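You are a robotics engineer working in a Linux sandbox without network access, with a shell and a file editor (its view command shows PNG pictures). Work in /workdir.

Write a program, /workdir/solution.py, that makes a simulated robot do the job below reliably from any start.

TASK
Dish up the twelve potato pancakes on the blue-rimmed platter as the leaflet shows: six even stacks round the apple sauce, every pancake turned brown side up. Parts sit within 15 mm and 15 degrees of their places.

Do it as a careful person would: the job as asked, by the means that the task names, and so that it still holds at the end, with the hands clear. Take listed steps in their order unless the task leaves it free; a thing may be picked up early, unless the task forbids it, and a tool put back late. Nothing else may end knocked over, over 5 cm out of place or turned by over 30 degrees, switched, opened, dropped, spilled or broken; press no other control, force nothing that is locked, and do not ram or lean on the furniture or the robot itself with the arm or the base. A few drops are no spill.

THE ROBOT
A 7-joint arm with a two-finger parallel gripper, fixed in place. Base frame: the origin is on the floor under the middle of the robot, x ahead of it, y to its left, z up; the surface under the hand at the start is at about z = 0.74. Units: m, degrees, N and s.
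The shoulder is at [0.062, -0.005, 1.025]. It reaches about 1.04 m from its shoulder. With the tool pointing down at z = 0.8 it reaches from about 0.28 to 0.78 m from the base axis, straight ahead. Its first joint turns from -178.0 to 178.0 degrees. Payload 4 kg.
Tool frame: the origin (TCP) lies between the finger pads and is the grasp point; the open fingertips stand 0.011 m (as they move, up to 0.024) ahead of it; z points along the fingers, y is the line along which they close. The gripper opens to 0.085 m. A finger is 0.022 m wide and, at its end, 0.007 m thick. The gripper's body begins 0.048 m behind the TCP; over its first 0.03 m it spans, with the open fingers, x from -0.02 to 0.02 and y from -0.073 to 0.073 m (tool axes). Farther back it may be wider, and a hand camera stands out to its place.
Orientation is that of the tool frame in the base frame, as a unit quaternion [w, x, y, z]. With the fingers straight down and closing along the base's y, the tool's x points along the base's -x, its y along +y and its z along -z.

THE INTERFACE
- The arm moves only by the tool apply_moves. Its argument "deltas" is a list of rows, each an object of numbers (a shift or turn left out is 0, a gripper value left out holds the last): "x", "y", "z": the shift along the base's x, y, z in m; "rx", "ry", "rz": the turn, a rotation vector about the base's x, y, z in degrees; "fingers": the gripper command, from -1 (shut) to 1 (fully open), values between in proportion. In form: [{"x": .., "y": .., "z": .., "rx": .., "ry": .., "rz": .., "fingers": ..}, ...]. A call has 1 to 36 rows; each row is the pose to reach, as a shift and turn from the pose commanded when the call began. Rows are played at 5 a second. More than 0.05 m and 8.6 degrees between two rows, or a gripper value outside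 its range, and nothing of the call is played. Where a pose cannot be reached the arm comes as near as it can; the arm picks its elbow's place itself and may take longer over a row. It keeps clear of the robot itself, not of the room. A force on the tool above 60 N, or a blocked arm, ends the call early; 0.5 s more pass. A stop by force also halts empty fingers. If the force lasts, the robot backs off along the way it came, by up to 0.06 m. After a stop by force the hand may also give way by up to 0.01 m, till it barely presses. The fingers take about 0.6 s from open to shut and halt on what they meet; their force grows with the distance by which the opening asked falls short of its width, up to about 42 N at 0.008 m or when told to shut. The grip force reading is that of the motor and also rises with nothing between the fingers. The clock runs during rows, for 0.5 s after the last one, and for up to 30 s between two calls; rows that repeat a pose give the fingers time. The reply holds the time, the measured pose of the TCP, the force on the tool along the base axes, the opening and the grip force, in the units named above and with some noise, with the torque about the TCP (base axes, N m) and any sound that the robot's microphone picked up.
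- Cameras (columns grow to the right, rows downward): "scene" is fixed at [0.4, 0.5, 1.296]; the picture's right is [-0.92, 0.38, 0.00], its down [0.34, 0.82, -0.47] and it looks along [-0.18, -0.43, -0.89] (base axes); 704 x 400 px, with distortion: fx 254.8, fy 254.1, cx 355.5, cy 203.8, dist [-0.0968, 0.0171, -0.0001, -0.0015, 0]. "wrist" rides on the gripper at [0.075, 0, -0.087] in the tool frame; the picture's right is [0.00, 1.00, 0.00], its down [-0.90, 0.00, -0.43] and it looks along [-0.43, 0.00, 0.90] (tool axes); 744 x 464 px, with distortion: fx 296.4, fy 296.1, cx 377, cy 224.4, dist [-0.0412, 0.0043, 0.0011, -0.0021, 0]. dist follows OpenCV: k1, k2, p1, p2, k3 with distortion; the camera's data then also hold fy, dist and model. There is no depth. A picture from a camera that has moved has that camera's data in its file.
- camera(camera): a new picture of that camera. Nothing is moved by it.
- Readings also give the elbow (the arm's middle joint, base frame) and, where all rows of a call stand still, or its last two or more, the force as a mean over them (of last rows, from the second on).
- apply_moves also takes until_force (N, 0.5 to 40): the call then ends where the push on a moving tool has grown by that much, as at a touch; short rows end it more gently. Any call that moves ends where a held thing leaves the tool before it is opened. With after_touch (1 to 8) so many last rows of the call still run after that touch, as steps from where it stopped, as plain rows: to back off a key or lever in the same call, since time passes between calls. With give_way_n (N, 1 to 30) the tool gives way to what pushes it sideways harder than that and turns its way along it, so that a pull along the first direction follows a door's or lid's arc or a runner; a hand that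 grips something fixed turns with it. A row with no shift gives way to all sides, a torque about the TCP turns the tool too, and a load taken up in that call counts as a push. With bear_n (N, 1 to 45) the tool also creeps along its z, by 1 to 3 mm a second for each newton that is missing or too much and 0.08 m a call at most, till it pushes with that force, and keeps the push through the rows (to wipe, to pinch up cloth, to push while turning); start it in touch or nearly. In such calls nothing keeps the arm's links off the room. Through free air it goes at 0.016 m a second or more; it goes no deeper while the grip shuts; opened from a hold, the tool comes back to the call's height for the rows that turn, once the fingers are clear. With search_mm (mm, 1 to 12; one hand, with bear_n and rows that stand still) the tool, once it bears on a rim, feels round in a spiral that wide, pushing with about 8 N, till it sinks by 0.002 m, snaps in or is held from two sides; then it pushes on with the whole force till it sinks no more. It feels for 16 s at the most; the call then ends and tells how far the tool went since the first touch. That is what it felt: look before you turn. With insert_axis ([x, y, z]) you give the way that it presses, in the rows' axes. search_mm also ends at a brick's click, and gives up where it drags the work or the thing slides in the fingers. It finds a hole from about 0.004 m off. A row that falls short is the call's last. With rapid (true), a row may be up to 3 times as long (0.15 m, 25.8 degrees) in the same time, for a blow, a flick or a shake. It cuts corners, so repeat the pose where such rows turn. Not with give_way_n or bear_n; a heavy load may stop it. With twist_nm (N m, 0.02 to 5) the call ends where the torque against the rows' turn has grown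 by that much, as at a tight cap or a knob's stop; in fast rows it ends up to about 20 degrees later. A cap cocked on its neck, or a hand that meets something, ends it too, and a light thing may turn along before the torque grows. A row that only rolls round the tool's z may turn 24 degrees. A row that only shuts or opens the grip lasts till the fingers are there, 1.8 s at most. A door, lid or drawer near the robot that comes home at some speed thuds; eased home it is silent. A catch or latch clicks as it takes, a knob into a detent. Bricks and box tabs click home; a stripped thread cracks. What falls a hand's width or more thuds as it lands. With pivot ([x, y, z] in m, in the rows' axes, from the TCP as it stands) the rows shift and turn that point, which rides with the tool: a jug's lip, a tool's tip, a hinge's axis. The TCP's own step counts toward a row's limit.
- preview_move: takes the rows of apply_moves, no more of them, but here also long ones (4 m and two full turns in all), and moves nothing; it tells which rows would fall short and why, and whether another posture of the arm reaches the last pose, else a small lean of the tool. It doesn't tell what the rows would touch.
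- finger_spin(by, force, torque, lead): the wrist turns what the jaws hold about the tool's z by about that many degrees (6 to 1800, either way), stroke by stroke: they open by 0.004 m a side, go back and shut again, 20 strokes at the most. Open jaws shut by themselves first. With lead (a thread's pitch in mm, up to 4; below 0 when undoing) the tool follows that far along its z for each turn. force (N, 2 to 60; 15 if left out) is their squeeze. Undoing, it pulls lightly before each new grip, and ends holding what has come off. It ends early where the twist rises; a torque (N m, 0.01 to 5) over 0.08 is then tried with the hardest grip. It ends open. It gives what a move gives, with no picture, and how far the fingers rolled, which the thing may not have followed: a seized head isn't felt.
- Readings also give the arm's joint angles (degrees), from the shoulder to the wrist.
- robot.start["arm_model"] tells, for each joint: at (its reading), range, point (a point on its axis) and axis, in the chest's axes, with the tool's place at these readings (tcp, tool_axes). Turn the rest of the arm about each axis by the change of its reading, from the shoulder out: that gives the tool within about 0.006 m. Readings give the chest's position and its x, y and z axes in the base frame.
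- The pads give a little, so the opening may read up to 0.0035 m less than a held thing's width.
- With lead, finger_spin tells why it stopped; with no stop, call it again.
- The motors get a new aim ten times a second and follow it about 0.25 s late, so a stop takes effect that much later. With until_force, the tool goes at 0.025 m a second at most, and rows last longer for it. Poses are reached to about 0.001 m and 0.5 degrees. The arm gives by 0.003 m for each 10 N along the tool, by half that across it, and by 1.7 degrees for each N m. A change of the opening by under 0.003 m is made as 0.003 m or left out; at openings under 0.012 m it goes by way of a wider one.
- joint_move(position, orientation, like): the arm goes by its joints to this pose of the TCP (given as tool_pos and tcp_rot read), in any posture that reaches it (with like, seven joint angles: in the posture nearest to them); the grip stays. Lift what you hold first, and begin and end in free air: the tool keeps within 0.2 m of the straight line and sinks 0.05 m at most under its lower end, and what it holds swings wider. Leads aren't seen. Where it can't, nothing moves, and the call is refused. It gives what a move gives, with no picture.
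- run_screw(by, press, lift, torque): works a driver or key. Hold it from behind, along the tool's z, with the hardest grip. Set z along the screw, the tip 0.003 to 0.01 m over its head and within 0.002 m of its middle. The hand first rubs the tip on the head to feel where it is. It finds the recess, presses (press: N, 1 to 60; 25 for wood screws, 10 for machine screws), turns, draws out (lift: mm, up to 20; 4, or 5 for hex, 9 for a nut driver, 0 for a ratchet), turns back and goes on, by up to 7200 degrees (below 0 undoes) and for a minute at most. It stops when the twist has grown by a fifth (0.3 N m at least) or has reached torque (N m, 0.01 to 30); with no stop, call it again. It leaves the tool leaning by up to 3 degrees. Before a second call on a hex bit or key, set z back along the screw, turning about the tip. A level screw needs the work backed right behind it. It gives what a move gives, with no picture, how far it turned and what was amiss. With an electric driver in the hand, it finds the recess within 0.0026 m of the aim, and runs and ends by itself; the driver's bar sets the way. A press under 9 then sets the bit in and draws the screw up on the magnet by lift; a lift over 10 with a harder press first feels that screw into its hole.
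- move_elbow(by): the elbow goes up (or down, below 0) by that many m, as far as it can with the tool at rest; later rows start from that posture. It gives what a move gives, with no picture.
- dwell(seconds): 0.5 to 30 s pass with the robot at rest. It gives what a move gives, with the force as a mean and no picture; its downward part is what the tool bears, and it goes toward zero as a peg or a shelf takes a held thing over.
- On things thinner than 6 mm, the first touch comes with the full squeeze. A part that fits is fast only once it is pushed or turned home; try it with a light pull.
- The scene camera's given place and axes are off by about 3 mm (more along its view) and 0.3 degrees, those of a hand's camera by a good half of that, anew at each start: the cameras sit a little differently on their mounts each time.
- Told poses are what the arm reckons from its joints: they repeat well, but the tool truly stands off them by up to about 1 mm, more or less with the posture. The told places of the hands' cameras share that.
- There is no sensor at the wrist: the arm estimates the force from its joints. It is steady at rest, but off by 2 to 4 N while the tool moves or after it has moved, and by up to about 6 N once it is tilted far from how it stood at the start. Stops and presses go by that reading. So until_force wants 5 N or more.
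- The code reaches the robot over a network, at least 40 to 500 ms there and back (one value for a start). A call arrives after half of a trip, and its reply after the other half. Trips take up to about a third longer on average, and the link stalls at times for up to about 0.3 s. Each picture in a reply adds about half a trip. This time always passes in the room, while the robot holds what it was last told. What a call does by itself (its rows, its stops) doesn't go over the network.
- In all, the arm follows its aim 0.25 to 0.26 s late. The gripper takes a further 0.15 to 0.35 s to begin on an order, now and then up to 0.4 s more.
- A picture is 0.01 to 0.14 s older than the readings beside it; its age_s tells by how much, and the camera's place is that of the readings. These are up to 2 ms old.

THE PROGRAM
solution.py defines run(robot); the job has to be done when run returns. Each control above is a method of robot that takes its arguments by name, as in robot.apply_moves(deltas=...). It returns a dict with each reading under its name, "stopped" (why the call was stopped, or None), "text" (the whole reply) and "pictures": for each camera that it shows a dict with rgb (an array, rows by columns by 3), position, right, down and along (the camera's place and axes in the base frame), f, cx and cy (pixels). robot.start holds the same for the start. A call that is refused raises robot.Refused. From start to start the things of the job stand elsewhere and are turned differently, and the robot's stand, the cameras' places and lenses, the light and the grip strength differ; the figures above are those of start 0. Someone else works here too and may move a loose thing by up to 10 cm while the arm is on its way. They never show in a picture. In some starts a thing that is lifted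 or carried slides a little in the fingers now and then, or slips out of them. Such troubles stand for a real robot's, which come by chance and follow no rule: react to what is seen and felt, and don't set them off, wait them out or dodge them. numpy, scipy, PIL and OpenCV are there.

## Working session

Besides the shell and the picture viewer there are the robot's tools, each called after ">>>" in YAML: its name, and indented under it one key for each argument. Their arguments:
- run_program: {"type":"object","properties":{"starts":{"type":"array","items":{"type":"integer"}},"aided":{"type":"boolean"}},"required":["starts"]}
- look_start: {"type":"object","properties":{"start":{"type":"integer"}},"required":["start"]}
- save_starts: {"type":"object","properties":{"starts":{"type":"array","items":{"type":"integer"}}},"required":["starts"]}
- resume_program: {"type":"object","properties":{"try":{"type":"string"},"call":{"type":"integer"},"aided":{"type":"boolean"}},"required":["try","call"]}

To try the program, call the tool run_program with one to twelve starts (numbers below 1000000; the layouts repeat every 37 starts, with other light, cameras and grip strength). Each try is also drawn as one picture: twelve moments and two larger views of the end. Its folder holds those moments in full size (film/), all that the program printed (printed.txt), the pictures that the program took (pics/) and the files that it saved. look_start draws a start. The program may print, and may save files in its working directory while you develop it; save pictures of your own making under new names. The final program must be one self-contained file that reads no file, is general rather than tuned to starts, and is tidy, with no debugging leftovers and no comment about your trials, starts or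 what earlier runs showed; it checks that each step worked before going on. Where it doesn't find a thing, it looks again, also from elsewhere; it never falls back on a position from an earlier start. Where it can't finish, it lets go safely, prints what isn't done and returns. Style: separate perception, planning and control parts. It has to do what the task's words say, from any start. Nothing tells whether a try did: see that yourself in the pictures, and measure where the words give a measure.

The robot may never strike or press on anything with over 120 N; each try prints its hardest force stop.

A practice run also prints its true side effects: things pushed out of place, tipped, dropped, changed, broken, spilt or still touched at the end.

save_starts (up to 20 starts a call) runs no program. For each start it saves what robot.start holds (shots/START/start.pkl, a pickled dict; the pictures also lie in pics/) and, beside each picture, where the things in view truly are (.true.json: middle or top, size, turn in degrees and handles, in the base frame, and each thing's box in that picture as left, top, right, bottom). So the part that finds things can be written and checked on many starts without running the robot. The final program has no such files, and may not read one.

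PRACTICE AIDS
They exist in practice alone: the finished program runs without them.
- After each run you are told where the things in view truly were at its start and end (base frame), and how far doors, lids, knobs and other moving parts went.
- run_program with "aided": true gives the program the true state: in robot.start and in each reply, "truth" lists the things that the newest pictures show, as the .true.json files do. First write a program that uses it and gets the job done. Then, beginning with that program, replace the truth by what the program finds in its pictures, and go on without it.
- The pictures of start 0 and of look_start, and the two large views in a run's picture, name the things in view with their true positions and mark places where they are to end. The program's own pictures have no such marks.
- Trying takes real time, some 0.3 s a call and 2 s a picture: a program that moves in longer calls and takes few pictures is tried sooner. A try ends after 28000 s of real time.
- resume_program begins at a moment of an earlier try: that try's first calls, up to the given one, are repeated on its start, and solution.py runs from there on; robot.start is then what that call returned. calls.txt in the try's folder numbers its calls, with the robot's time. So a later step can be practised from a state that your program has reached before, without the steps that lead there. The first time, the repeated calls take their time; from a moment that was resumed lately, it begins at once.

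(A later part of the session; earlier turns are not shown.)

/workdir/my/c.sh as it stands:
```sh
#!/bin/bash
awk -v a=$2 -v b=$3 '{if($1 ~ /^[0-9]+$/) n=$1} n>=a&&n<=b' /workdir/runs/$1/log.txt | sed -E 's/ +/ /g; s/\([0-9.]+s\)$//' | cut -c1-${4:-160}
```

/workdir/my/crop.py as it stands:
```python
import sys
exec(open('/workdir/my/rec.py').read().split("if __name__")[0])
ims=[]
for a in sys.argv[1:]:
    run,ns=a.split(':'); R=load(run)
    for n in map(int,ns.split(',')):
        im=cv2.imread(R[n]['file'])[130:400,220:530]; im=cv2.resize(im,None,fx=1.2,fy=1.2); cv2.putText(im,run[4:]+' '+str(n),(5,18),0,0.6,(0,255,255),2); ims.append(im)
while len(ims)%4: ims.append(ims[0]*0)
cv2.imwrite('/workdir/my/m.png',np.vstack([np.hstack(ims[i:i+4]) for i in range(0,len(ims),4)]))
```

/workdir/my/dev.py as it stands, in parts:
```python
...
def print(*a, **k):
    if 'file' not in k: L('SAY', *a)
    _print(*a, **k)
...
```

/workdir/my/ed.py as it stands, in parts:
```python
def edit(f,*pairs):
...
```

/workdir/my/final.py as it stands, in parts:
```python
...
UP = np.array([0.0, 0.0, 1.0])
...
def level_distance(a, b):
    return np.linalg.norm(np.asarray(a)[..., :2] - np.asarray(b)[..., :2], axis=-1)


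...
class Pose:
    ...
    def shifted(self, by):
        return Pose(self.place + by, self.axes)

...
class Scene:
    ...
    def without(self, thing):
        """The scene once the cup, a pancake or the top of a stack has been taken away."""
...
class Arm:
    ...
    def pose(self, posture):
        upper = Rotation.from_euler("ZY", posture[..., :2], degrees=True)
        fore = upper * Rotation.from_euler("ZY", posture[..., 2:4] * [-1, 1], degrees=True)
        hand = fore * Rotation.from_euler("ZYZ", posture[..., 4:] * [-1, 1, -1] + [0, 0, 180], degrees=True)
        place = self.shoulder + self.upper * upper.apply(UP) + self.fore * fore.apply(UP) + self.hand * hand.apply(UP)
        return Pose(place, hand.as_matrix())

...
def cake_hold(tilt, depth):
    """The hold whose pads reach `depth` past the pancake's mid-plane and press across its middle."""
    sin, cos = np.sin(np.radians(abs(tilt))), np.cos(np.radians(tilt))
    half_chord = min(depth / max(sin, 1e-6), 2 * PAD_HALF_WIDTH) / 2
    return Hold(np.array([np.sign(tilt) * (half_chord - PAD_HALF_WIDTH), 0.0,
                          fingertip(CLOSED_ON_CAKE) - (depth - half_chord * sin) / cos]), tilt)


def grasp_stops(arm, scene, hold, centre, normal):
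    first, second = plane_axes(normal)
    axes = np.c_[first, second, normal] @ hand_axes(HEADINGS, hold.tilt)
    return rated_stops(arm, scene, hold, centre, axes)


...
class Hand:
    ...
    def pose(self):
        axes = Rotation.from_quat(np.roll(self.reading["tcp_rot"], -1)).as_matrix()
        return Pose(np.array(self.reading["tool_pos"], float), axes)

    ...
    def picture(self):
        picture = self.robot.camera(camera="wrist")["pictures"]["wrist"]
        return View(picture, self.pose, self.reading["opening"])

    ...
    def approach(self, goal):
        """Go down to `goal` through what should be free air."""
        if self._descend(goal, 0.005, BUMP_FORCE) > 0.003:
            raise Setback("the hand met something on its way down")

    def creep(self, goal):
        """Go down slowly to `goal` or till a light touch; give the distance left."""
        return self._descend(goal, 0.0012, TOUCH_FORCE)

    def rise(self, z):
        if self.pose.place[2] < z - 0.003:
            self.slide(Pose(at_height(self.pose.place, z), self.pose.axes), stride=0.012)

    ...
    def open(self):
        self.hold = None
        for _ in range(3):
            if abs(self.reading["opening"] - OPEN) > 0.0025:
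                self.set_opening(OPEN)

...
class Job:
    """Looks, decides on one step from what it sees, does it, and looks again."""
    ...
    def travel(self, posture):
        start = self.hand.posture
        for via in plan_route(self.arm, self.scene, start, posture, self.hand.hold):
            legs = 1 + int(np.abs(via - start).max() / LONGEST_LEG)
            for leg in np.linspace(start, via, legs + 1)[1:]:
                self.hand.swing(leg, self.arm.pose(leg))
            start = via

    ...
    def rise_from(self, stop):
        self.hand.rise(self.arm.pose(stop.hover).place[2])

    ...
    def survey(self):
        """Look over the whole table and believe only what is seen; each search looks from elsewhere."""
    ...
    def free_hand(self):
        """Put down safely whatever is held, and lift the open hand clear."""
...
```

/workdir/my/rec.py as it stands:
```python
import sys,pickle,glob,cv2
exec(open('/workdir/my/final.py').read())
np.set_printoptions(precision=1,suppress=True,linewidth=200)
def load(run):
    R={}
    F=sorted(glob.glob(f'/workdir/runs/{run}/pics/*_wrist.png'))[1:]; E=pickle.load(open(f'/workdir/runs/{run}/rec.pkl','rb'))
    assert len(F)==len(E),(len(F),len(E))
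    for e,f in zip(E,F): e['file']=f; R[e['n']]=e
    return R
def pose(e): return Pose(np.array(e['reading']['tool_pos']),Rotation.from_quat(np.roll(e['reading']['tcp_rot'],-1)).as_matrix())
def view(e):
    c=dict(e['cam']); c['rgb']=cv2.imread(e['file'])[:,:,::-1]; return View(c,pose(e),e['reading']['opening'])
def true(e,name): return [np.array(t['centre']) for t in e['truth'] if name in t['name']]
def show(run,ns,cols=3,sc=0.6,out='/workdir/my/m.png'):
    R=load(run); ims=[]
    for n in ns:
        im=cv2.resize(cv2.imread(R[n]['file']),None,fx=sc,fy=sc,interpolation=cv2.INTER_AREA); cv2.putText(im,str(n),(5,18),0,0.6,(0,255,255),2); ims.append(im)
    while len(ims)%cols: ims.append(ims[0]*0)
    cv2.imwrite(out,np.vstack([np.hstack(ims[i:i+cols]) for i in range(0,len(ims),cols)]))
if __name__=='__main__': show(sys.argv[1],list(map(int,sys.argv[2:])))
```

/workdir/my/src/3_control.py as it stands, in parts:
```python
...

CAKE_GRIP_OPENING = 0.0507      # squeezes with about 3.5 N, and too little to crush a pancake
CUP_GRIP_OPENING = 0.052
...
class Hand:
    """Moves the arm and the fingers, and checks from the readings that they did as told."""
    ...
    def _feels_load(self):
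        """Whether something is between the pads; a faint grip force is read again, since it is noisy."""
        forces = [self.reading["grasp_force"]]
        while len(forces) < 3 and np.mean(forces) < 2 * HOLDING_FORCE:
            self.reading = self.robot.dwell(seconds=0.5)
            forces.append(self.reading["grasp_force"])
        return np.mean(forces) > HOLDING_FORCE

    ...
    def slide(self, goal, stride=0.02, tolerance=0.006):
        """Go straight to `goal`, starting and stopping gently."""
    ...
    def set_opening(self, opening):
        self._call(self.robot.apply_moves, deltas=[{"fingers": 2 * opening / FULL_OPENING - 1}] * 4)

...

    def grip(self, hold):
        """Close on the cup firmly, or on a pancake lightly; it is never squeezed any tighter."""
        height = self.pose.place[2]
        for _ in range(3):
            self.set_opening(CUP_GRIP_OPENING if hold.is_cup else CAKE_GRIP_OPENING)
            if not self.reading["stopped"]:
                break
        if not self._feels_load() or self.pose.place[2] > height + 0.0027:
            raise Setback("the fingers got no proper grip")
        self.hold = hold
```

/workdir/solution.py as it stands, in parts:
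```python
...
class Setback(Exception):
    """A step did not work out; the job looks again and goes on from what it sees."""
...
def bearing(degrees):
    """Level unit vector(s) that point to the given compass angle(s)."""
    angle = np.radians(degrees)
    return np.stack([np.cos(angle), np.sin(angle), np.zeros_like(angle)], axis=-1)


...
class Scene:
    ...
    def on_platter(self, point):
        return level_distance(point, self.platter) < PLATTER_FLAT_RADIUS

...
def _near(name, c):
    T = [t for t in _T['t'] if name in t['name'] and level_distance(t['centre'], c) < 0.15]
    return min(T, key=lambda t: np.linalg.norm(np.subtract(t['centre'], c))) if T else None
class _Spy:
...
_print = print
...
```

```bash
cd /workdir; cat > my/probe_grip2.py <<'E'

def run(robot):
    job = Job(_Spy(robot)); job.free_hand(); job.survey(); hand = job.hand; sc = job.scene; R = hand.robot
    cakes = [c for c in sc.pancakes if c.tilt < 3 and c.centre[2] > 0.76]
    variants = VARIANTS; k = 0; res = {v: [] for v in variants}
    def cmd(ws): return R.apply_moves(deltas=[{'fingers': 2 * w / 0.085 - 1} for w in ws])
    def tr(r): return '%s%.1f/%.1f' % ('!' if r['stopped'] else '', 1000 * r['opening'], r['grasp_force'])
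    for c in cakes:
        used = []
        for rep in range(3):
            v = variants[k % len(variants)]; w, again, depth = v
            try:
                hand.picture(); t = _near('fried', c.centre); centre = np.array(t['centre']) if t and level_distance(t['centre'], c.centre) < 0.04 else c.centre
                hold = cake_hold(0.0, depth); st = grasp_stops(job.arm, sc.without(c), hold, centre, UP)
                if not len(st.cost): break
                off = sum(10 * (np.abs(st.pose.axes[:, :, 1] @ u) > 0.6) for u in used)
                g = st[np.argmin(st.cost + off)]; used.append(g.pose.axes[:, 1]); k += 1
                job.travel(g.hover); hand.approach(g.pose.shifted(0.017 * UP)); hand.picture(); t = _near('fried', c.centre)
                if t is None or level_distance(t['centre'], centre) > 0.004: job.rise_from(g); continue
                hand.creep(g.pose); r = cmd([w] * 4); s = [tr(r)]
                for _ in range(3):
                    r = cmd([w] * 4) if again and r['stopped'] else R.dwell(seconds=0.5); s.append(tr(r))
                r = R.apply_moves(deltas=[{'z': z} for z in (0.002, 0.005, 0.009, 0.012, 0.012)]); s.append('L' + tr(r)); hand.reading = r
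                r = R.dwell(seconds=1.0); s.append(tr(r)); hand.reading = r
                res[v].append(' '.join(s))
                hand.creep(g.pose.shifted(0.001 * UP)); hand.open(); job.rise_from(g)
            except Setback as e:
                res[v].append(str(e)); hand.open(); hand.rise(0.85)
    for v in variants:
        _print(v); _print('\n'.join('  ' + x for x in res[v]))
E
cat my/final.py > solution.py; (echo "VARIANTS=[(0.0507,1,0.0045),(0.0507,0,0.0045),(0.0535,0,0.0045),(0.0552,0,0.0045)]"; cat my/probe_grip2.py) > /tmp/p.py; cat my/build.sh; my/build.sh dev; cat /tmp/p.py >> solution.py; grep -c "_Spy" solution.py
```

```text
#!/bin/bash
cd /workdir; cat my/src/[0-4]_*.py > my/final.py
if [ "$1" = dev ]; then cat my/final.py my/dev.py > solution.py; else cp my/final.py solution.py; fi
3
```

>>> run_program:
  starts: [9]
  aided: true

```text
start 9: the program ran to its end; ended at 717 s after 391 calls; force stops 0; side effects: none; picture: runs/013_start9/film.png
truly, at the start (base frame, m): round platter middle [0.538, 0.261, 0.748], turned -44.0 degrees; apple sauce cup middle [0.753, 0.279, 0.76], turned -45.0 degrees; fried potato pancake middle [0.249, 0.501, 0.764], turned 108.0 degrees; fried potato pancake middle [0.319, 0.413, 0.764], turned -11.0 degrees; fried potato pancake middle [0.347, 0.537, 0.764], turned 36.0 degrees; fried potato pancake middle [0.395, 0.461, 0.764], turned 83.0 degrees; fried potato pancake middle [0.427, 0.631, 0.764], turned 165.0 degrees; fried potato pancake middle [0.471, 0.508, 0.764], turned 177.0 degrees; fried potato pancake middle [0.629, 0.014, 0.764], turned -123.0 degrees; fried potato pancake middle [0.693, -0.05, 0.764], turned -76.0 degrees; fried potato pancake middle [0.648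, 0.122, 0.757], turned 48.0 degrees; fried potato pancake middle [0.757, 0.014, 0.764], turned 18.0 degrees; fried potato pancake middle [0.757, 0.141, 0.764], turned 65.0 degrees; fried potato pancake middle [0.809, -0.069, 0.746], turned -73.0 degrees; draining rack middle [0.371, 0.499, 0.749], turned -58.0 degrees
truly, at the end (base frame, m): round platter middle [0.538, 0.261, 0.748], turned -44.0 degrees; apple sauce cup middle [0.753, 0.279, 0.76], turned -45.0 degrees; fried potato pancake middle [0.249, 0.502, 0.764], turned 107.0 degrees; fried potato pancake middle [0.318, 0.416, 0.764], turned -16.0 degrees; fried potato pancake middle [0.346, 0.538, 0.764], turned 37.0 degrees; fried potato pancake middle [0.393, 0.462, 0.764], turned 84.0 degrees; fried potato pancake middle [0.427, 0.631, 0.764], turned 165.0 degrees; fried potato pancake middle [0.47, 0.51, 0.764], turned 177.0 degrees; fried potato pancake middle [0.629, 0.015, 0.764], turned -124.0 degrees; fried potato pancake middle [0.695, -0.048, 0.764], turned -78.0 degrees; fried potato pancake middle [0.647, 0.122, 0.757], turned 48.0 degrees; fried potato pancake middle [0.757, 0.014, 0.764], turned 16.0 degrees; fried potato pancake middle [0.757, 0.142, 0.764], turned 66.0 degrees; fried potato pancake middle [0.809, -0.069, 0.746], turned -73.0 degrees; draining rack middle [0.725, 0.046, 0.749], turned -45.0 degrees; pancake platter leaflet middle [0.803, 0.553, 0.873], turned -50.0 degrees
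(0.0507, 1, 0.0045)
  !52.5/6.8 51.5/4.0 51.5/4.1 51.5/3.7 L51.5/3.6 51.5/3.8
  !52.0/5.8 51.5/4.4 51.5/4.3 51.5/4.7 L51.5/4.6 51.5/4.2
  !50.9/9.5 !52.0/3.2 52.0/2.3 52.0/2.7 L52.0/1.7 52.0/2.4
  52.0/3.4 52.0/3.3 52.0/3.2 52.0/3.6 L51.5/2.2 51.5/3.2
  52.5/4.0 52.5/3.8 52.5/4.0 52.5/3.7 L52.5/3.8 52.5/2.9
  52.5/4.1 52.5/3.6 52.5/4.0 52.5/4.0 L52.0/3.0 52.0/3.6
  51.5/4.1 52.0/4.3 52.0/4.8 52.0/4.6 L51.5/4.3 51.5/3.8
(0.0507, 0, 0.0045)
  !54.7/9.9 52.0/3.6 52.0/3.7 52.0/4.1 L52.0/3.3 52.0/3.5
  48.0/18.8 51.5/5.5 55.7/11.4 52.0/3.8 L51.5/3.3 51.5/3.9
  52.0/3.5 52.0/4.2 52.5/4.3 52.5/3.9 L52.0/2.6 52.0/2.8
  52.5/3.3 52.5/2.9 52.5/3.6 52.5/3.7 L52.5/3.1 52.5/3.4
  52.5/2.8 52.5/3.2 52.5/3.6 52.5/3.6 L52.0/2.8 52.0/3.1
  51.5/4.4 51.5/3.6 51.5/3.9 51.5/4.0 L51.5/3.6 51.5/3.5
  50.9/5.2 50.9/5.3 50.9/5.4 50.9/5.1 L50.9/4.4 50.9/4.7
(0.0535, 0, 0.0045)
  53.1/2.3 53.6/3.0 53.6/2.9 53.6/2.0 L53.1/2.6 53.1/1.3
  54.4/2.1 54.4/2.1 54.4/2.3 54.4/1.8 L54.4/1.6 54.4/2.0
  53.6/1.9 53.6/1.9 53.6/2.4 53.6/2.2 L53.6/1.7 53.6/1.7
  !54.4/1.2 54.4/1.4 54.4/2.1 54.4/1.3 L54.4/2.6 54.4/1.5
  53.6/2.4 53.6/2.0 53.6/2.3 53.6/2.3 L53.1/1.8 53.1/2.6
  54.4/2.6 54.4/2.6 54.4/1.7 54.4/2.4 L54.1/1.3 54.1/1.8
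  54.4/2.0 54.4/2.9 54.4/2.7 54.4/2.5 L54.4/1.6 54.4/2.0
(0.0552, 0, 0.0045)
  55.7/1.6 55.7/1.2 55.7/1.2 55.7/1.5 L!55.2/0.2 55.2/0.1
  55.7/1.3 55.7/1.3 55.7/1.0 55.7/1.0 L55.2/0.5 55.2/1.2
  !55.2/0.7 55.7/1.7 55.7/1.0 55.7/0.9 L55.7/0.7 55.7/0.9
  55.7/1.3 55.7/1.0 55.7/1.1 55.7/1.0 L55.7/1.3 55.7/1.3
  55.7/1.6 55.7/1.9 55.7/1.2 55.7/1.6 L55.7/0.9 55.7/1.0
  !55.7/1.1 55.2/0.9 55.2/1.2 55.2/0.8 L55.2/1.3 55.2/0.6
```

```bash
cd /workdir; cat > my/slips.py <<'E'
import sys,re,glob
tot=0
for f in sorted(sum([glob.glob(f'/workdir/runs/{p}/log.txt') for p in sys.argv[1:]],[])):
    L=open(f).read().split('\n'); run=f.split('/')[-2]
    for i,l in enumerate(L):
        if 'SAY' in l and ('slipped' in l or 'proper' in l):
            j=max(k for k in range(i) if 'lies_as' in L[k]); s=''; last=None
            pl=[x for x in L[:j] if 'plan_pancake' in x or 'plan_cup' in x][-1]
            for k in L[j+1:i]:
                r=re.search(r'\. (\w+) \[(.*?)\] .* F \[(.*?)\] op (\S+) (\S+)(.*)',k)
                if r and r[1]!='creep' and not (last is not None and last<0.3 and float(r[5])<0.3):
                    s+=' %s:%s%.1f/%s'%(r[1][:3],'!' if 'stopped' in r[6] else '',1000*float(r[4]),r[5]); last=float(r[5])
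                    if 'stopped' in r[6] and r[1]!='set_opening': s+='@z%.0f'%(1000*eval(r[2])[2])
                elif r and r[1]=='creep': z=1000*eval(r[2])[2]
            print(run[4:],l.split()[0],re.search(r'holdtilt (\S+)',pl)[1],'z%.0f'%z,s,'NOGRIP' if 'proper' in l else '')
E
python3 my/slips.py '011*' '012_start[1678]*'
```

```text
start1 245 -10 z782  set:52.5/2.9 sli:!50.8/0.1@z835 
start2 104 0 z780  set:51.1/3.9 sli:!50.0/0.0@z835 
start32 388 -10 z782  set:50.8/4.5 sli:!60.7/0.9@z835 sli:51.2/0.1 
start4 65 -10 z782  set:51.7/3.5 sli:!57.6/2.6@z836 swi:51.1/0.2 
start10 144 10 z782  set:51.6/9.7 sli:!53.5/1.6@z796 sli:50.9/0.0 
start10 230 -50 z781  set:51.1/5.7 sli:!50.9/0.1@z812 
start11 84 10 z783  set:52.7/5.2 sli:!50.0/0.1@z812 
start11 314 -10 z782  set:52.5/3.4 sli:!50.5/0.0@z835 
start13 239 10 z782  set:50.8/0.0 NOGRIP
start13 366 -50 z781  set:51.6/6.9 sli:!51.3/0.1@z809 
start6 201 -10 z783  set:52.8/5.5 NOGRIP
start7 307 -50 z782  set:52.0/13.4 sli:!50.4/0.0@z822 
start8 145 20 z765  set:52.5/2.8 sli:!50.6/0.0@z837 
start8 291 -50 z781  set:52.8/2.8 sli:!50.9/0.0@z835 
```

```bash
cd /workdir; my/c.sh 012_start13 231 252 170 | grep -v swing | head -60; python3 my/crop.py 012_start13:235 012_start6:198
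```

```text
231 473s . slide [0.3762, 0.5636, 0.9101] [56 43 -2 71 -6 53 27] F [-1.7, 2.1, 1.0] op 0.0721 0.0 
232 473s find_food cup None
 [324.9 618.3 764. ] L1 B tilt 0 mis 0.11 v2 err [-0.1 0.3 0. ] tilt 0
 [212.8 616.1 764. ] L1 P tilt 0 mis 0.13 v2 err [-0.2 1.1 0. ] tilt 180 
232 473s plan_pancake hd 80 tilt 10 holdtilt 10 cost 2.3 platter [324.4 615.1 782.2] 
234 478s . approach [0.3247, 0.6148, 0.7996] [66 55 0 65 -4 50 17] F [1.1, 0.1, -1.4] op 0.0721 0.0 
235 478s lies_as_believed True 
236 482s . creep [0.3242, 0.6146, 0.7819] [65 57 0 66 -4 48 17] F [-1.3, -0.5, -0.6] op 0.0721 0.0 
237 484s . set_opening [0.3237, 0.6148, 0.7827] [66 57 0 66 -4 48 16] F [0.5, 0.1, 0.7] op 0.0508 0.0 
238 485s . grip [0.3237, 0.6148, 0.7827] [66 57 0 66 -4 48 16] F [0.5, 0.1, 0.7] op 0.0508 0.0 
239 486s . grip [0.3237, 0.6148, 0.7827] [66 57 0 66 -4 48 16] F [0.4, 0.0, 0.7] op 0.0508 0.1 
239 486s SAY Looking again, because the fingers got no proper grip.
240 488s . set_opening [0.3237, 0.6148, 0.7827] [66 57 0 66 -4 48 16] F [0.4, 0.1, 0.7] op 0.0721 0.0 
241 491s . slide [0.3239, 0.615, 0.8575] [66 51 0 62 -3 57 16] F [0.9, -1.1, 0.2] op 0.0721 0.0 
251 503s find_platter [444.6 377.1 746. ] err [-0.4 1.1] 
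251 503s find_rack [635.6 187.1 740. ] err 
251 503s find_rack [239.6 583.1 740. ] err [-1.4 4.1] 
251 503s find_food cup [445. 377.1 766. ] err [-0. 1.1]
 [212.8 617.9 764. ] L1 P tilt 0 mis 0.22 v4 err [-0.2 2.9 0. ] tilt 180
 [661.2 150.5 764. ] L1 P tilt 0 mis 0.14 v3 err [0.2 1.5 0. ] tilt 180
 [196. 490.2 764. ] L1 P tilt 0 mis 0.20 v3 err [0. 1.2 0. ] tilt 180
 [315.2 591. 764. ] L1 B tilt 0 mis 0.23 v5 err [-0.8 2. 0. ] tilt 0
 [420.1 300. 752. ] L1 B tilt 0 mis 0.11 v3 err [0.1 1. 0. ] tilt 0
 [524. 395.4 752. ] L1 B tilt 0 mis 0.21 v5 err [1. 1.4 0. ] tilt 0
 [501. 318.7 764. ] L2 B tilt 0 mis 0.13 v3 err [1. 0.7 0. ] tilt 0
 [365.2 361.5 752. ] L1 B tilt 0 mis 0.13 v3 err [-0.8 1.5 0. ] tilt 0
 [469.5 454.4 752. ] L1 B tilt 0 mis 0.19 v5 err [0.5 1.4 0. ] tilt 0
 [390.8 439.5 764. ] L2 B tilt 0 mis 0.12 v3 err [-0.2 2.5 0. ] tilt 0 Traceback (most recent call last):
  File "/workdir/my/crop.py", line 7, in <module>
    im=cv2.imread(R[n]['file'])[130:400,220:530]; im=cv2.resize(im,None,fx=1.2,fy=1.2); cv2.putText(im,run[4:]+' '+str(n),(5,18),0,0.6,(0,255,255),2); ims.append(im)
                  ~^^^
KeyError: 198
```

```bash
cd /workdir; python3 - <<'E'
import sys
sys.path.insert(0,'my'); from ed import edit
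edit('src/3_control.py',
("CAKE_GRIP_OPENING = 0.0507      # squeezes with about 3.5 N, and too little to crush a pancake","CAKE_GRIP_OPENING = 0.0515      # squeezes with about 3 N, too little to crush a pancake"),
("    def grip(self, hold):",None,'''    def _settle(self):
        """Wait till the fingers, which may bounce on soft food, have come to rest."""
        readings = [self.reading]
        for _ in range(12):
            self.reading = self.robot.dwell(seconds=0.5)
            readings = readings[-2:] + [self.reading]
            openings, forces = ([reading[name] for reading in readings] for name in ("opening", "grasp_force"))
            if len(readings) == 3 and np.ptp(openings) < 0.0007 and np.ptp(forces) < 1.5:
                return

    def grip(self, hold):
        """Close on the cup firmly, or on a pancake lightly; it is never squeezed any tighter."""
        height = self.pose.place[2]
        self.set_opening(CUP_GRIP_OPENING if hold.is_cup else CAKE_GRIP_OPENING)
        self._settle()
        if not self._feels_load() or self.pose.place[2] > height + 0.0027:
            raise Setback("the fingers got no proper grip")
        self.hold = hold
'''))
E
cat > my/sab.py <<'E'

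# ---- saboteur ----
_rng = np.random.default_rng(SEED); _drops = [0]
_swing = Hand.swing
def _bad_swing(self, posture, goal):
    job = _JOB[0]
    if self.hold and not self.hold.is_cup and _drops[0] < MOST_DROPS and job.scene.on_platter(goal.place) and goal.place[2] < 0.86 and _rng.random() < P_DROP:
        _drops[0] += 1
        _swing(self, posture, goal)
        back = _rng.uniform(0.008, 0.05) * bearing(_rng.uniform(0, 360))
        if level_distance(goal.place + back, job.scene.platter) < 0.045: back = -back
        self.slide(self.pose.shifted(back))
        L('SABOTAGE', 1000 * back)
        self.robot.apply_moves(deltas=[{'fingers': 0.6}] * 3); self.robot.dwell(seconds=0.5)
        self.robot.apply_moves(deltas=[{'fingers': 2 * CAKE_GRIP_OPENING / 0.085 - 1}] * 3)
    _swing(self, posture, goal)
Hand.swing = _bad_swing
_JOB = []; _init = Job.__init__
def _init2(self, robot): _JOB.append(self); _init(self, robot)
Job.__init__ = _init2
E
my/build.sh dev; (echo "SEED=None;MOST_DROPS=4;P_DROP=0.35"; cat my/sab.py) >> solution.py
```

```text
(no output)
```

>>> run_program:
  starts: [9,17,18,20]
  aided: true

```text
start 9: the program ran to its end; ended at 2271 s after 1319 calls; force stops 0; side effects: none; picture: runs/014_start9/film.png
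truly, at the start (base frame, m): round platter middle [0.538, 0.261, 0.748], turned -44.0 degrees; apple sauce cup middle [0.753, 0.279, 0.76], turned -45.0 degrees; fried potato pancake middle [0.249, 0.501, 0.764], turned 108.0 degrees; fried potato pancake middle [0.319, 0.413, 0.764], turned -11.0 degrees; fried potato pancake middle [0.347, 0.537, 0.764], turned 36.0 degrees; fried potato pancake middle [0.395, 0.461, 0.764], turned 83.0 degrees; fried potato pancake middle [0.427, 0.631, 0.764], turned 165.0 degrees; fried potato pancake middle [0.471, 0.508, 0.764], turned 177.0 degrees; fried potato pancake middle [0.629, 0.014, 0.764], turned -123.0 degrees; fried potato pancake middle [0.693, -0.05, 0.764], turned -76.0 degrees; fried potato pancake middle [0.648, 0.122, 0.757], turned 48.0 degrees; fried potato pancake middle [0.757, 0.014, 0.764], turned 18.0 degrees; fried potato pancake middle [0.757, 0.141, 0.764], turned 65.0 degrees; fried potato pancake middle [0.809, -0.069, 0.746], turned -73.0 degrees; draining rack middle [0.371, 0.499, 0.749], turned -58.0 degrees
truly, at the end (base frame, m): round platter middle [0.538, 0.261, 0.748], turned -44.0 degrees; apple sauce cup middle [0.539, 0.264, 0.766], turned 15.0 degrees; fried potato pancake middle [0.463, 0.247, 0.752], turned 57.0 degrees; fried potato pancake middle [0.301, 0.439, 0.764], turned 154.0 degrees; fried potato pancake middle [0.376, 0.517, 0.764], turned 91.0 degrees; fried potato pancake middle [0.488, 0.326, 0.752], turned 62.0 degrees; fried potato pancake middle [0.566, 0.339, 0.752], turned -169.0 degrees; fried potato pancake middle [0.49, 0.328, 0.764], turned 26.0 degrees; fried potato pancake middle [0.55, 0.164, 0.759], turned 172.0 degrees; fried potato pancake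 middle [0.508, 0.188, 0.752], turned 1.0 degrees; fried potato pancake middle [0.59, 0.204, 0.752], turned 19.0 degrees; fried potato pancake middle [0.745, 0.073, 0.764], turned -12.0 degrees; fried potato pancake middle [0.616, 0.279, 0.752], turned 85.0 degrees; fried potato pancake middle [0.59, 0.206, 0.764], turned -85.0 degrees; draining rack middle [0.37, 0.499, 0.749], turned -58.0 degrees
Looking again, because the load slipped out of the fingers.
Looking again, because the load slipped out of the fingers.
Looking again, because the load slipped out of the fingers.
Looking again, because the load slipped out of the fingers.
Looking again, because the load slipped out of the fingers.
Looking again, because the fingers got no proper grip.
Looking again, because the load slipped out of the fingers.
Looking again, because the fingers got no proper grip.
Looking again, because the fingers got no proper grip.
Looking again, because the fingers got no proper grip.
Looking again, because the load slipped out of the fingers.
Looking again, because no way to take hold.
Looking again, because the load slipped out of the fingers.
Not done: 8 of 12 pancakes are in their places, brown side up.
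EVAL n 12 worst mm 225 tilts 16 z [0.752, 0.759, 0.764, 0.817] cup [3] time 2271.4

start 17: the program ran to its end; ended at 1118 s after 569 calls; force stops 0; side effects: none; picture: runs/014_start17/film.png
truly, at the start (base frame, m): round platter middle [0.473, 0.221, 0.748], turned 49.0 degrees; apple sauce cup middle [0.682, 0.279, 0.76], turned -45.0 degrees; fried potato pancake middle [0.144, 0.475, 0.764], turned -79.0 degrees; fried potato pancake middle [0.239, 0.38, 0.764], turned -14.0 degrees; fried potato pancake middle [0.274, 0.502, 0.764], turned 33.0 degrees; fried potato pancake middle [0.318, 0.423, 0.764], turned 80.0 degrees; fried potato pancake middle [0.327, 0.594, 0.76], turned 47.0 degrees; fried potato pancake middle [0.397, 0.467, 0.764], turned 174.0 degrees; fried potato pancake middle [0.595, 0.06, 0.764], turned -123.0 degrees; fried potato pancake middle [0.658, -0.004, 0.764], turned -76.0 degrees; fried potato pancake middle [0.836, 0.158, 0.757], turned -91.0 degrees; fried potato pancake middle [0.723, 0.059, 0.764], turned 18.0 degrees; fried potato pancake middle [0.645, 0.169, 0.764], turned 75.0 degrees; fried potato pancake middle [0.773, -0.03, 0.746], turned 31.0 degrees; draining rack middle [0.296, 0.463, 0.749], turned -61.0 degrees
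truly, at the end (base frame, m): round platter middle [0.473, 0.221, 0.748], turned 49.0 degrees; apple sauce cup middle [0.473, 0.222, 0.766], turned -85.0 degrees; fried potato pancake middle [0.404, 0.264, 0.764], turned -109.0 degrees; fried potato pancake middle [0.401, 0.183, 0.764], turned 109.0 degrees; fried potato pancake middle [0.47, 0.141, 0.764], turned -153.0 degrees; fried potato pancake middle [0.476, 0.302, 0.752], turned 86.0 degrees; fried potato pancake middle [0.405, 0.265, 0.752], turned -97.0 degrees; fried potato pancake middle [0.476, 0.303, 0.764], turned 76.0 degrees; fried potato pancake middle [0.541, 0.178, 0.764], turned -71.0 degrees; fried potato pancake middle [0.472, 0.141, 0.752], turned -13.0 degrees; fried potato pancake middle [0.545, 0.259, 0.752], turned -37.0 degrees; fried potato pancake middle [0.546, 0.26, 0.764], turned 38.0 degrees; fried potato pancake middle [0.541, 0.178, 0.752], turned 76.0 degrees; fried potato pancake middle [0.402, 0.184, 0.752], turned -81.0 degrees; draining rack middle [0.691, 0.091, 0.749], turned -45.0 degrees; draining rack middle [0.296, 0.463, 0.749], turned -61.0 degrees
Looking again, because the load slipped out of the fingers.
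Looking again, because the load slipped out of the fingers.
Looking again, because the fingers got no proper grip.
Looking again, because the load slipped out of the fingers.
Done: six stacks round the apple sauce.
EVAL n 12 worst mm 20 tilts 0 z [0.752, 0.764] cup [1] time 1117.9

start 18: the program ran to its end; ended at 1254 s after 597 calls; force stops 0; side effects: none; picture: runs/014_start18/film.png
truly, at the start (base frame, m): round platter middle [0.434, 0.294, 0.748], turned -45.0 degrees; apple sauce cup middle [0.647, 0.315, 0.76], turned -45.0 degrees; fried potato pancake middle [0.059, 0.388, 0.757], turned -10.0 degrees; fried potato pancake middle [0.173, 0.346, 0.764], turned -3.0 degrees; fried potato pancake middle [0.184, 0.473, 0.764], turned 44.0 degrees; fried potato pancake middle [0.242, 0.404, 0.764], turned 91.0 degrees; fried potato pancake middle [0.252, 0.531, 0.764], turned 138.0 degrees; fried potato pancake middle [0.311, 0.463, 0.764], turned -175.0 degrees; fried potato pancake middle [0.51, 0.041, 0.764], turned -123.0 degrees; fried potato pancake middle [0.703, -0.037, 0.746], turned 167.0 degrees; fried potato pancake middle [0.574, 0.105, 0.764], turned -29.0 degrees; fried potato pancake middle [0.638, 0.042, 0.764], turned 18.0 degrees; fried potato pancake middle [0.661, 0.221, 0.76], turned -122.0 degrees; fried potato pancake middle [0.748, 0.093, 0.764], turned 116.0 degrees; draining rack middle [0.213, 0.439, 0.749], turned -50.0 degrees
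truly, at the end (base frame, m): round platter middle [0.434, 0.294, 0.748], turned -45.0 degrees; apple sauce cup middle [0.433, 0.295, 0.766], turned -35.0 degrees; fried potato pancake middle [0.364, 0.253, 0.752], turned -17.0 degrees; fried potato pancake middle [0.502, 0.337, 0.764], turned -163.0 degrees; fried potato pancake middle [0.363, 0.334, 0.764], turned -107.0 degrees; fried potato pancake middle [0.363, 0.334, 0.752], turned 44.0 degrees; fried potato pancake middle [0.432, 0.376, 0.752], turned 129.0 degrees; fried potato pancake middle [0.431, 0.375, 0.764], turned -77.0 degrees; fried potato pancake middle [0.364, 0.252, 0.764], turned -50.0 degrees; fried potato pancake middle [0.505, 0.257, 0.764], turned 178.0 degrees; fried potato pancake middle [0.504, 0.256, 0.752], turned -42.0 degrees; fried potato pancake middle [0.435, 0.214, 0.764], turned 43.0 degrees; fried potato pancake middle [0.434, 0.215, 0.752], turned -39.0 degrees; fried potato pancake middle [0.503, 0.337, 0.752], turned 155.0 degrees; draining rack middle [0.605, 0.074, 0.749], turned -45.0 degrees; draining rack middle [0.213, 0.439, 0.749], turned -50.0 degrees
Looking again, because the load slipped out of the fingers.
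Looking again, because the load slipped out of the fingers.
Looking again, because the load slipped out of the fingers.
Looking again, because the load slipped out of the fingers.
Looking again, because the thing to take is not where it was seen.
Done: six stacks round the apple sauce.
EVAL n 12 worst mm 24 tilts 0 z [0.752, 0.764] cup [1] time 1253.4

start 20: the program ran to its end; ended at 1174 s after 601 calls; force stops 0; side effects: none; picture: runs/014_start20/film.png
truly, at the start (base frame, m): round platter middle [0.52, 0.373, 0.748], turned -49.0 degrees; apple sauce cup middle [0.71, 0.388, 0.76], turned -41.0 degrees; fried potato pancake middle [0.151, 0.555, 0.759], turned -162.0 degrees; fried potato pancake middle [0.252, 0.451, 0.764], turned 2.0 degrees; fried potato pancake middle [0.253, 0.578, 0.764], turned 49.0 degrees; fried potato pancake middle [0.316, 0.514, 0.764], turned 96.0 degrees; fried potato pancake middle [0.314, 0.7, 0.764], turned 44.0 degrees; fried potato pancake middle [0.38, 0.577, 0.764], turned -170.0 degrees; fried potato pancake middle [0.594, 0.118, 0.764], turned -125.0 degrees; fried potato pancake middle [0.71, -0.001, 0.746], turned -58.0 degrees; fried potato pancake middle [0.659, 0.18, 0.764], turned -31.0 degrees; fried potato pancake middle [0.721, 0.115, 0.764], turned 16.0 degrees; fried potato pancake middle [0.72, 0.264, 0.764], turned 33.0 degrees; fried potato pancake middle [0.833, 0.174, 0.764], turned 152.0 degrees; draining rack middle [0.69, 0.147, 0.749], turned -47.0 degrees
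truly, at the end (base frame, m): round platter middle [0.52, 0.373, 0.748], turned -49.0 degrees; apple sauce cup middle [0.52, 0.377, 0.766], turned -81.0 degrees; fried potato pancake middle [0.589, 0.419, 0.752], turned 66.0 degrees; fried potato pancake middle [0.448, 0.412, 0.764], turned 160.0 degrees; fried potato pancake middle [0.589, 0.419, 0.764], turned 63.0 degrees; fried potato pancake middle [0.517, 0.455, 0.752], turned 50.0 degrees; fried potato pancake middle [0.448, 0.411, 0.752], turned -88.0 degrees; fried potato pancake middle [0.517, 0.456, 0.764], turned 63.0 degrees; fried potato pancake middle [0.527, 0.293, 0.764], turned 175.0 degrees; fried potato pancake middle [0.594, 0.34, 0.764], turned -31.0 degrees; fried potato pancake middle [0.527, 0.293, 0.752], turned -31.0 degrees; fried potato pancake middle [0.454, 0.33, 0.764], turned 53.0 degrees; fried potato pancake middle [0.592, 0.339, 0.752], turned 2.0 degrees; fried potato pancake middle [0.453, 0.329, 0.752], turned 144.0 degrees; draining rack middle [0.69, 0.148, 0.749], turned -47.0 degrees; draining rack middle [0.285, 0.546, 0.749], turned -45.0 degrees
Looking again, because the load slipped out of the fingers.
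Looking again, because the load slipped out of the fingers.
Looking again, because the thing to take is not where it was seen.
Looking again, because the load slipped out of the fingers.
Looking again, because the load slipped out of the fingers.
Done: six stacks round the apple sauce.
EVAL n 12 worst mm 29 tilts 0 z [0.752, 0.764] cup [4] time 1173.3
```

```bash
cd /workdir; grep -E "SABOTAGE|SAY|plan_pancake" runs/014_start9/log.txt | sed -E 's/ +/ /g; s/\([0-9.]+s\)$//; s/Looking again, because//; s/plan_pancake //' | cut -c1-90
```

```text
38 70s hd 135 tilt 9 holdtilt 20 cost 0.9 platter [645.3 127.7 774.1] 
60 114s hd 160 tilt 0 holdtilt 0 cost 2.4 platter [393.3 462.8 780.6] 
83 157s hd 10 tilt 10 holdtilt 10 cost 2.4 platter [754.4 143.3 782.2] 
105 193s hd 0 tilt 0 holdtilt 0 cost 2.4 platter [694.2 -47.4 780.6] 
115 212s SABOTAGE [46.9 -6.3 0. ]
121 219s SAY  the load slipped out of the fingers.
141 248s hd 48 tilt 7 holdtilt -20 cost 2.5 platter [549.9 182. 777.4] 
151 266s SABOTAGE [8.1 6.9 0. ]
157 273s SAY  the load slipped out of the fingers.
177 300s hd 50 tilt 0 holdtilt 0 cost 3.1 platter [516.1 195.4 768.6] 
199 338s hd 50 tilt 0 holdtilt 0 cost 2.3 platter [247.6 503.4 780.6] 
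209 357s SABOTAGE [ 6.4 -4.9 0. ]
215 364s SAY  the load slipped out of the fingers.
235 394s hd 70 tilt 10 holdtilt 10 cost 2.5 platter [424.9 630.1 782.2] 
257 435s hd -40 tilt 20 holdtilt 20 cost 2.6 platter [808.3 -66.2 765.1] 
279 478s hd -60 tilt 45 holdtilt -45 cost 2.7 TURN [474.3 504.8 782. ] 
303 530s hd 170 tilt 10 holdtilt -10 cost 2.3 platter [453.7 536.9 782.2] 
325 571s hd 260 tilt 50 holdtilt -50 cost 2.7 TURN [628.6 8.8 781.3] 
346 615s hd 20 tilt 0 holdtilt 0 cost 2.3 platter [649.7 5.1 780.6] 
356 634s SABOTAGE [ 41.8 -26.7 0. ]
362 642s SAY  the load slipped out of the fingers.
382 670s hd 160 tilt 50 holdtilt -50 cost 2.7 TURN [310. 418. 781.3] 
403 715s hd 90 tilt 0 holdtilt 0 cost 2.3 PARK [306.3 434.5 780.6] 
421 746s hd 70 tilt 0 holdtilt 0 cost 2.3 PARK [309.2 430.9 780.6] 
439 775s hd 70 tilt 0 holdtilt 0 cost 2.3 PARK [308.9 431.7 780.6] 
458 806s hd 70 tilt 0 holdtilt 0 cost 2.3 PARK [309.2 432.1 780.6] 
476 835s hd 70 tilt 0 holdtilt 0 cost 2.3 PARK [308.5 432.7 780.6] 
494 864s hd 70 tilt 0 holdtilt 0 cost 2.3 PARK [308.6 431.2 780.6] 
512 894s hd 70 tilt 0 holdtilt 0 cost 2.3 PARK [308.4 431.4 780.6] 
530 923s hd 70 tilt 0 holdtilt 0 cost 2.3 PARK [308.9 432.7 780.6] 
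548 952s hd 70 tilt 0 holdtilt 0 cost 2.3 PARK [308.9 432.3 780.6] 
566 981s hd 70 tilt 0 holdtilt 0 cost 2.3 PARK [308.9 432.1 780.6] 
584 1011s hd 70 tilt 0 holdtilt 0 cost 2.3 PARK [309.4 432.8 780.6] 
594 1028s SAY  the load slipped out of the fingers.
614 1055s hd 60 tilt 60 holdtilt 60 cost 3.0 TURN [752.7 7.8 779.4] 
635 1102s hd 10 tilt 10 holdtilt 10 cost 2.3 PARK [723.1 56. 782.2] 
653 1131s hd 10 tilt 10 holdtilt 10 cost 2.3 PARK [729.4 57.8 782.2] 
660 1144s SAY  the fingers got no proper grip.
680 1171s hd 160 tilt 50 holdtilt -50 cost 2.7 TURN [338. 542.4 781.3] 
702 1214s hd 80 tilt 0 holdtilt 0 cost 2.3 PARK [381.4 519.4 780.6] 
720 1244s hd 60 tilt 0 holdtilt 0 cost 2.3 PARK [384.1 516. 780.6] 
738 1274s hd 60 tilt 0 holdtilt 0 cost 2.3 PARK [382.8 516.3 780.6] 
756 1302s hd 60 tilt 0 holdtilt 0 cost 2.3 PARK [383.8 516.6 780.6] 
774 1332s hd 60 tilt 0 holdtilt 0 cost 2.3 PARK [383.6 517.4 780.6] 
792 1360s hd 60 tilt 0 holdtilt 0 cost 2.3 PARK [383.7 516.6 780.6] 
810 1390s hd 60 tilt 0 holdtilt 0 cost 2.3 PARK [382.9 515.5 780.6] 
820 1406s SAY  the load slipped out of the fingers.
840 1436s hd 10 tilt 10 holdtilt -10 cost 5.1 PARK [552.6 166.4 782.2] 
849 1452s SAY  the fingers got no proper grip.
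869 1479s hd 10 tilt 10 holdtilt 10 cost 2.3 PARK [730. 59.8 782.2] 
893 1516s hd 50 tilt 10 holdtilt -10 cost 2.2 PARK [311.8 434.7 782.2] 
911 1548s hd -50 tilt 10 holdtilt 10 cost 2.4 PARK [733.6 63. 782.2] 
918 1563s SAY  the fingers got no proper grip.
938 1596s hd 100 tilt 0 holdtilt 0 cost 2.3 PARK [300.5 441.9 780.6] 
959 1631s hd 90 tilt 0 holdtilt 0 cost 2.3 PARK [301.5 438.7 780.6] 
977 1661s hd 100 tilt 10 holdtilt -10 cost 2.3 PARK [300.5 444.5 782.2] 
999 1697s hd 60 tilt 0 holdtilt 0 cost 2.3 PARK [301.9 439.2 780.6] 
1017 1725s hd 90 tilt 10 holdtilt -10 cost 2.3 PARK [300.4 444. 782.2] 
1024 1739s SAY  the fingers got no proper grip.
1044 1771s hd 50 tilt 10 holdtilt 10 cost 2.3 PARK [377.7 514.8 782.2] 
1054 1788s SAY  the load slipped out of the fingers.
1074 1821s None 
1074 1821s SAY  no way to take hold.
1092 1855s hd 30 tilt 10 holdtilt 10 cost 2.3 PARK [736.7 59.5 782.2] 
1110 1888s hd 240 tilt 10 holdtilt -10 cost 2.4 PARK [735.2 63.3 782.2] 
1129 1927s hd 50 tilt 10 holdtilt 10 cost 2.3 PARK [736.9 60.7 782.2] 
1147 1961s hd 0 tilt 10 holdtilt 10 cost 2.3 PARK [733.4 64.9 782.2] 
1165 1992s hd 30 tilt 10 holdtilt 10 cost 2.3 PARK [738.4 68.2 782.2] 
1183 2026s hd -20 tilt 10 holdtilt 10 cost 2.3 PARK [743.7 72.5 782.2] 
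1201 2058s hd 0 tilt 10 holdtilt 10 cost 2.3 PARK [745.5 74.9 782.2] 
1219 2091s hd 40 tilt 10 holdtilt 10 cost 2.3 PARK [746.1 70.5 782.2] 
1238 2129s hd 40 tilt 10 holdtilt 10 cost 2.3 PARK [742.2 70.3 782.2] 
1256 2161s hd -40 tilt 10 holdtilt 10 cost 2.4 PARK [742.7 74.4 782.2] 
1266 2179s SAY  the load slipped out of the fingers.
1286 2212s hd 50 tilt 0 holdtilt 0 cost 2.3 PARK [302.9 442.1 780.6] 
1304 2245s hd 30 tilt 0 holdtilt 0 cost 2.3 PARK [301.2 440.8 780.6] 
1319 2271s SAY Not done: 8 of 12 pancakes are in their places, brown side up.
1319 2271s SAY EVAL n 12 worst mm 225 tilts 16 z [0.752, 0.759, 0.764, 0.817] cup [3] time
```

```bash
cd /workdir; my/c.sh 014_start9 356 382 120 | grep -v ' \. ' | head -40; my/c.sh 014_start9 838 850 170| grep -v swing; python3 - <<'E'
exec(open('/workdir/my/rec.py').read().split("if __name__")[0])
R=load('014_start9'); print([n for n in R if 360<n<385 or 835<n<850 or 1070<n<1076])
E
```

```text
356 634s SABOTAGE [ 41.8 -26.7 0. ]
362 642s SAY Looking again, because the load slipped out of the fingers.
374 656s find_platter [537.8 265.4 746. ] err [-0.2 4.4] 
374 656s find_rack [725.8 48.4 740. ] err 
374 656s find_rack [371.8 504.4 740. ] err [0.8 5.4] 
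374 656s find_food cup [538.2 266.6 766. ] err [-0.8 2.6]
 [755.7 17.7 764. ] L1 P tilt 0 mis 0.28 v5 err [-1.3 3.7 0. ] tilt 180
 [317.6 416.5 764. ] L1 P tilt 0 mis 0.18 v2 err [-1.4 3.5 0. ] tilt 180
 [347.6 541.9 764. ] L1 P tilt 0 mis 0.24 v3 err [0.6 4.9 0. ] tilt 180
 [488.5 331.5 764. ] L2 B tilt 0 mis 0.21 v4 err [-1.5 3.5 0. ] tilt 0
 [616.4 282.4 752. ] L1 B tilt 0 mis 0.26 v5 err [0.4 3.4 0. ] tilt 0
 [566. 342.8 752. ] L1 B tilt 0 mis 0.20 v4 err [0. 3.8 0. ] tilt 0
 [462.3 251.2 752. ] L1 B tilt 0 mis 0.18 v3 err [-0.7 4.2 0. ] tilt 0
 [589.6 207.5 764. ] L2 B tilt 0 mis 0.38 v4 err [-0.4 2.5 0. ] tilt 0
 [508.4 191.4 752. ] L1 B tilt 0 mis 0.38 v3 err [0.4 3.4 0. ] tilt 0 
378 664s find_platter [538.2 264.9 746. ] err [0.2 3.9] 
378 664s find_food cup [538.8 266.4 766. ] err [-0.2 2.4]
 [489.7 331. 764. ] L2 B tilt 0 mis 0.10 v2 err [-0.3 3. 0. ] tilt 0
 [616.9 281.4 752. ] L1 B tilt 0 mis 0.08 v2 err [0.9 2.4 0. ] tilt 0
 [566.6 342.3 752. ] L1 B tilt 0 mis 0.06 v2 err [0.6 3.3 0. ] tilt 0
 [463.2 250.6 752. ] L1 B tilt 0 mis 0.11 v2 err [0.2 3.6 0. ] tilt 0
 [589.5 207.3 764. ] L2 B tilt 0 mis 0.25 v2 err [-0.5 2.3 0. ] tilt 0
 [508. 190.7 752. ] L1 B tilt 0 mis 0.29 v2 err [-0. 2.7 0. ] tilt 0
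 [549.1 165. 757.6] L1 B tilt 16 mis 0.34 v2 err [ 0.1 3. -1.4] tilt 18 
382 670s find_food cup None
 [317.7 415.2 764. ] L1 P tilt 0 mis 0.09 v2 err [-1.3 2.2 0. ] tilt 180
 [347. 540. 764.] L1 P tilt 0 mis 0.05 v2 err [-0. 3. 0.] tilt 180 
382 670s plan_pancake hd 160 tilt 50 holdtilt -50 cost 2.7 TURN [310. 418. 781.3] 
839 1436s . slide [0.5328, 0.095, 0.9022] [ 9 26 -2 103 -1 42 9] F [-1.1, -0.3, -3.1] op 0.0723 0.1 
840 1436s find_food cup [539.7 266.7 766. ] err [0.7 2.7]
 [464. 250.5 752. ] L1 B tilt 0 mis 0.06 v2 err [1. 3.5 0. ] tilt 0
 [618.4 281.7 752. ] L1 B tilt 0 mis 0.09 v2 err [2.4 2.7 0. ] tilt 0
 [590.2 206.9 764. ] L2 B tilt 0 mis 0.18 v2 err [0.2 1.9 0. ] tilt 0
 [509.1 190.3 752. ] L1 B tilt 0 mis 0.33 v2 err [1.1 2.3 0. ] tilt 0
 [549.5 165.8 764. ] L2 B tilt 0 mis 0.42 v2 err [0.5 3.8 5. ] tilt 18 
840 1436s plan_pancake hd 10 tilt 10 holdtilt -10 cost 5.1 PARK [552.6 166.4 782.2] 
842 1442s . approach [0.5525, 0.1661, 0.7992] [18 50 0 77 -2 62 -7] F [-2.5, -1.5, 0.9] op 0.0723 0.2 
843 1442s lies_as_believed True 
844 1446s . creep [0.5528, 0.1661, 0.7826] [17 52 0 78 -2 61 -6] F [-2.0, -1.1, -1.1] op 0.0723 0.1 
845 1448s . set_opening [0.5528, 0.1662, 0.7828] [17 52 0 78 -2 61 -6] F [-2.3, -0.7, -0.2] op 0.0515 0.2 
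846 1449s . grip [0.5528, 0.1661, 0.7827] [17 52 0 78 -2 61 -6] F [-2.0, -0.7, -0.5] op 0.0515 0.7 
847 1450s . grip [0.5528, 0.1662, 0.7828] [17 52 0 78 -2 61 -6] F [-2.1, -0.8, -0.7] op 0.0515 0.4 
848 1451s . grip [0.5528, 0.1662, 0.7828] [17 52 0 78 -2 61 -6] F [-2.3, -0.9, -0.6] op 0.0515 0.6 
849 1452s . grip [0.5528, 0.1662, 0.7828] [17 52 0 78 -2 61 -6] F [-2.1, -0.7, -0.5] op 0.0515 0.3 
849 1452s SAY Looking again, because the fingers got no proper grip.
850 1454s . set_opening [0.5528, 0.1662, 0.7828] [17 52 0 78 -2 61 -6] F [-2.0, -0.9, -0.9] op 0.0723 0.1 
[366, 368, 370, 372, 374, 376, 378, 380, 382, 836, 838, 840, 843, 1072, 1074]
```

```bash
cd /workdir; python3 - <<'E'
exec(open('/workdir/my/rec.py').read().split("if __name__")[0])
show('014_start9',[376,378,838,840],cols=2,sc=0.9)
E
```

```text
(no output)
```

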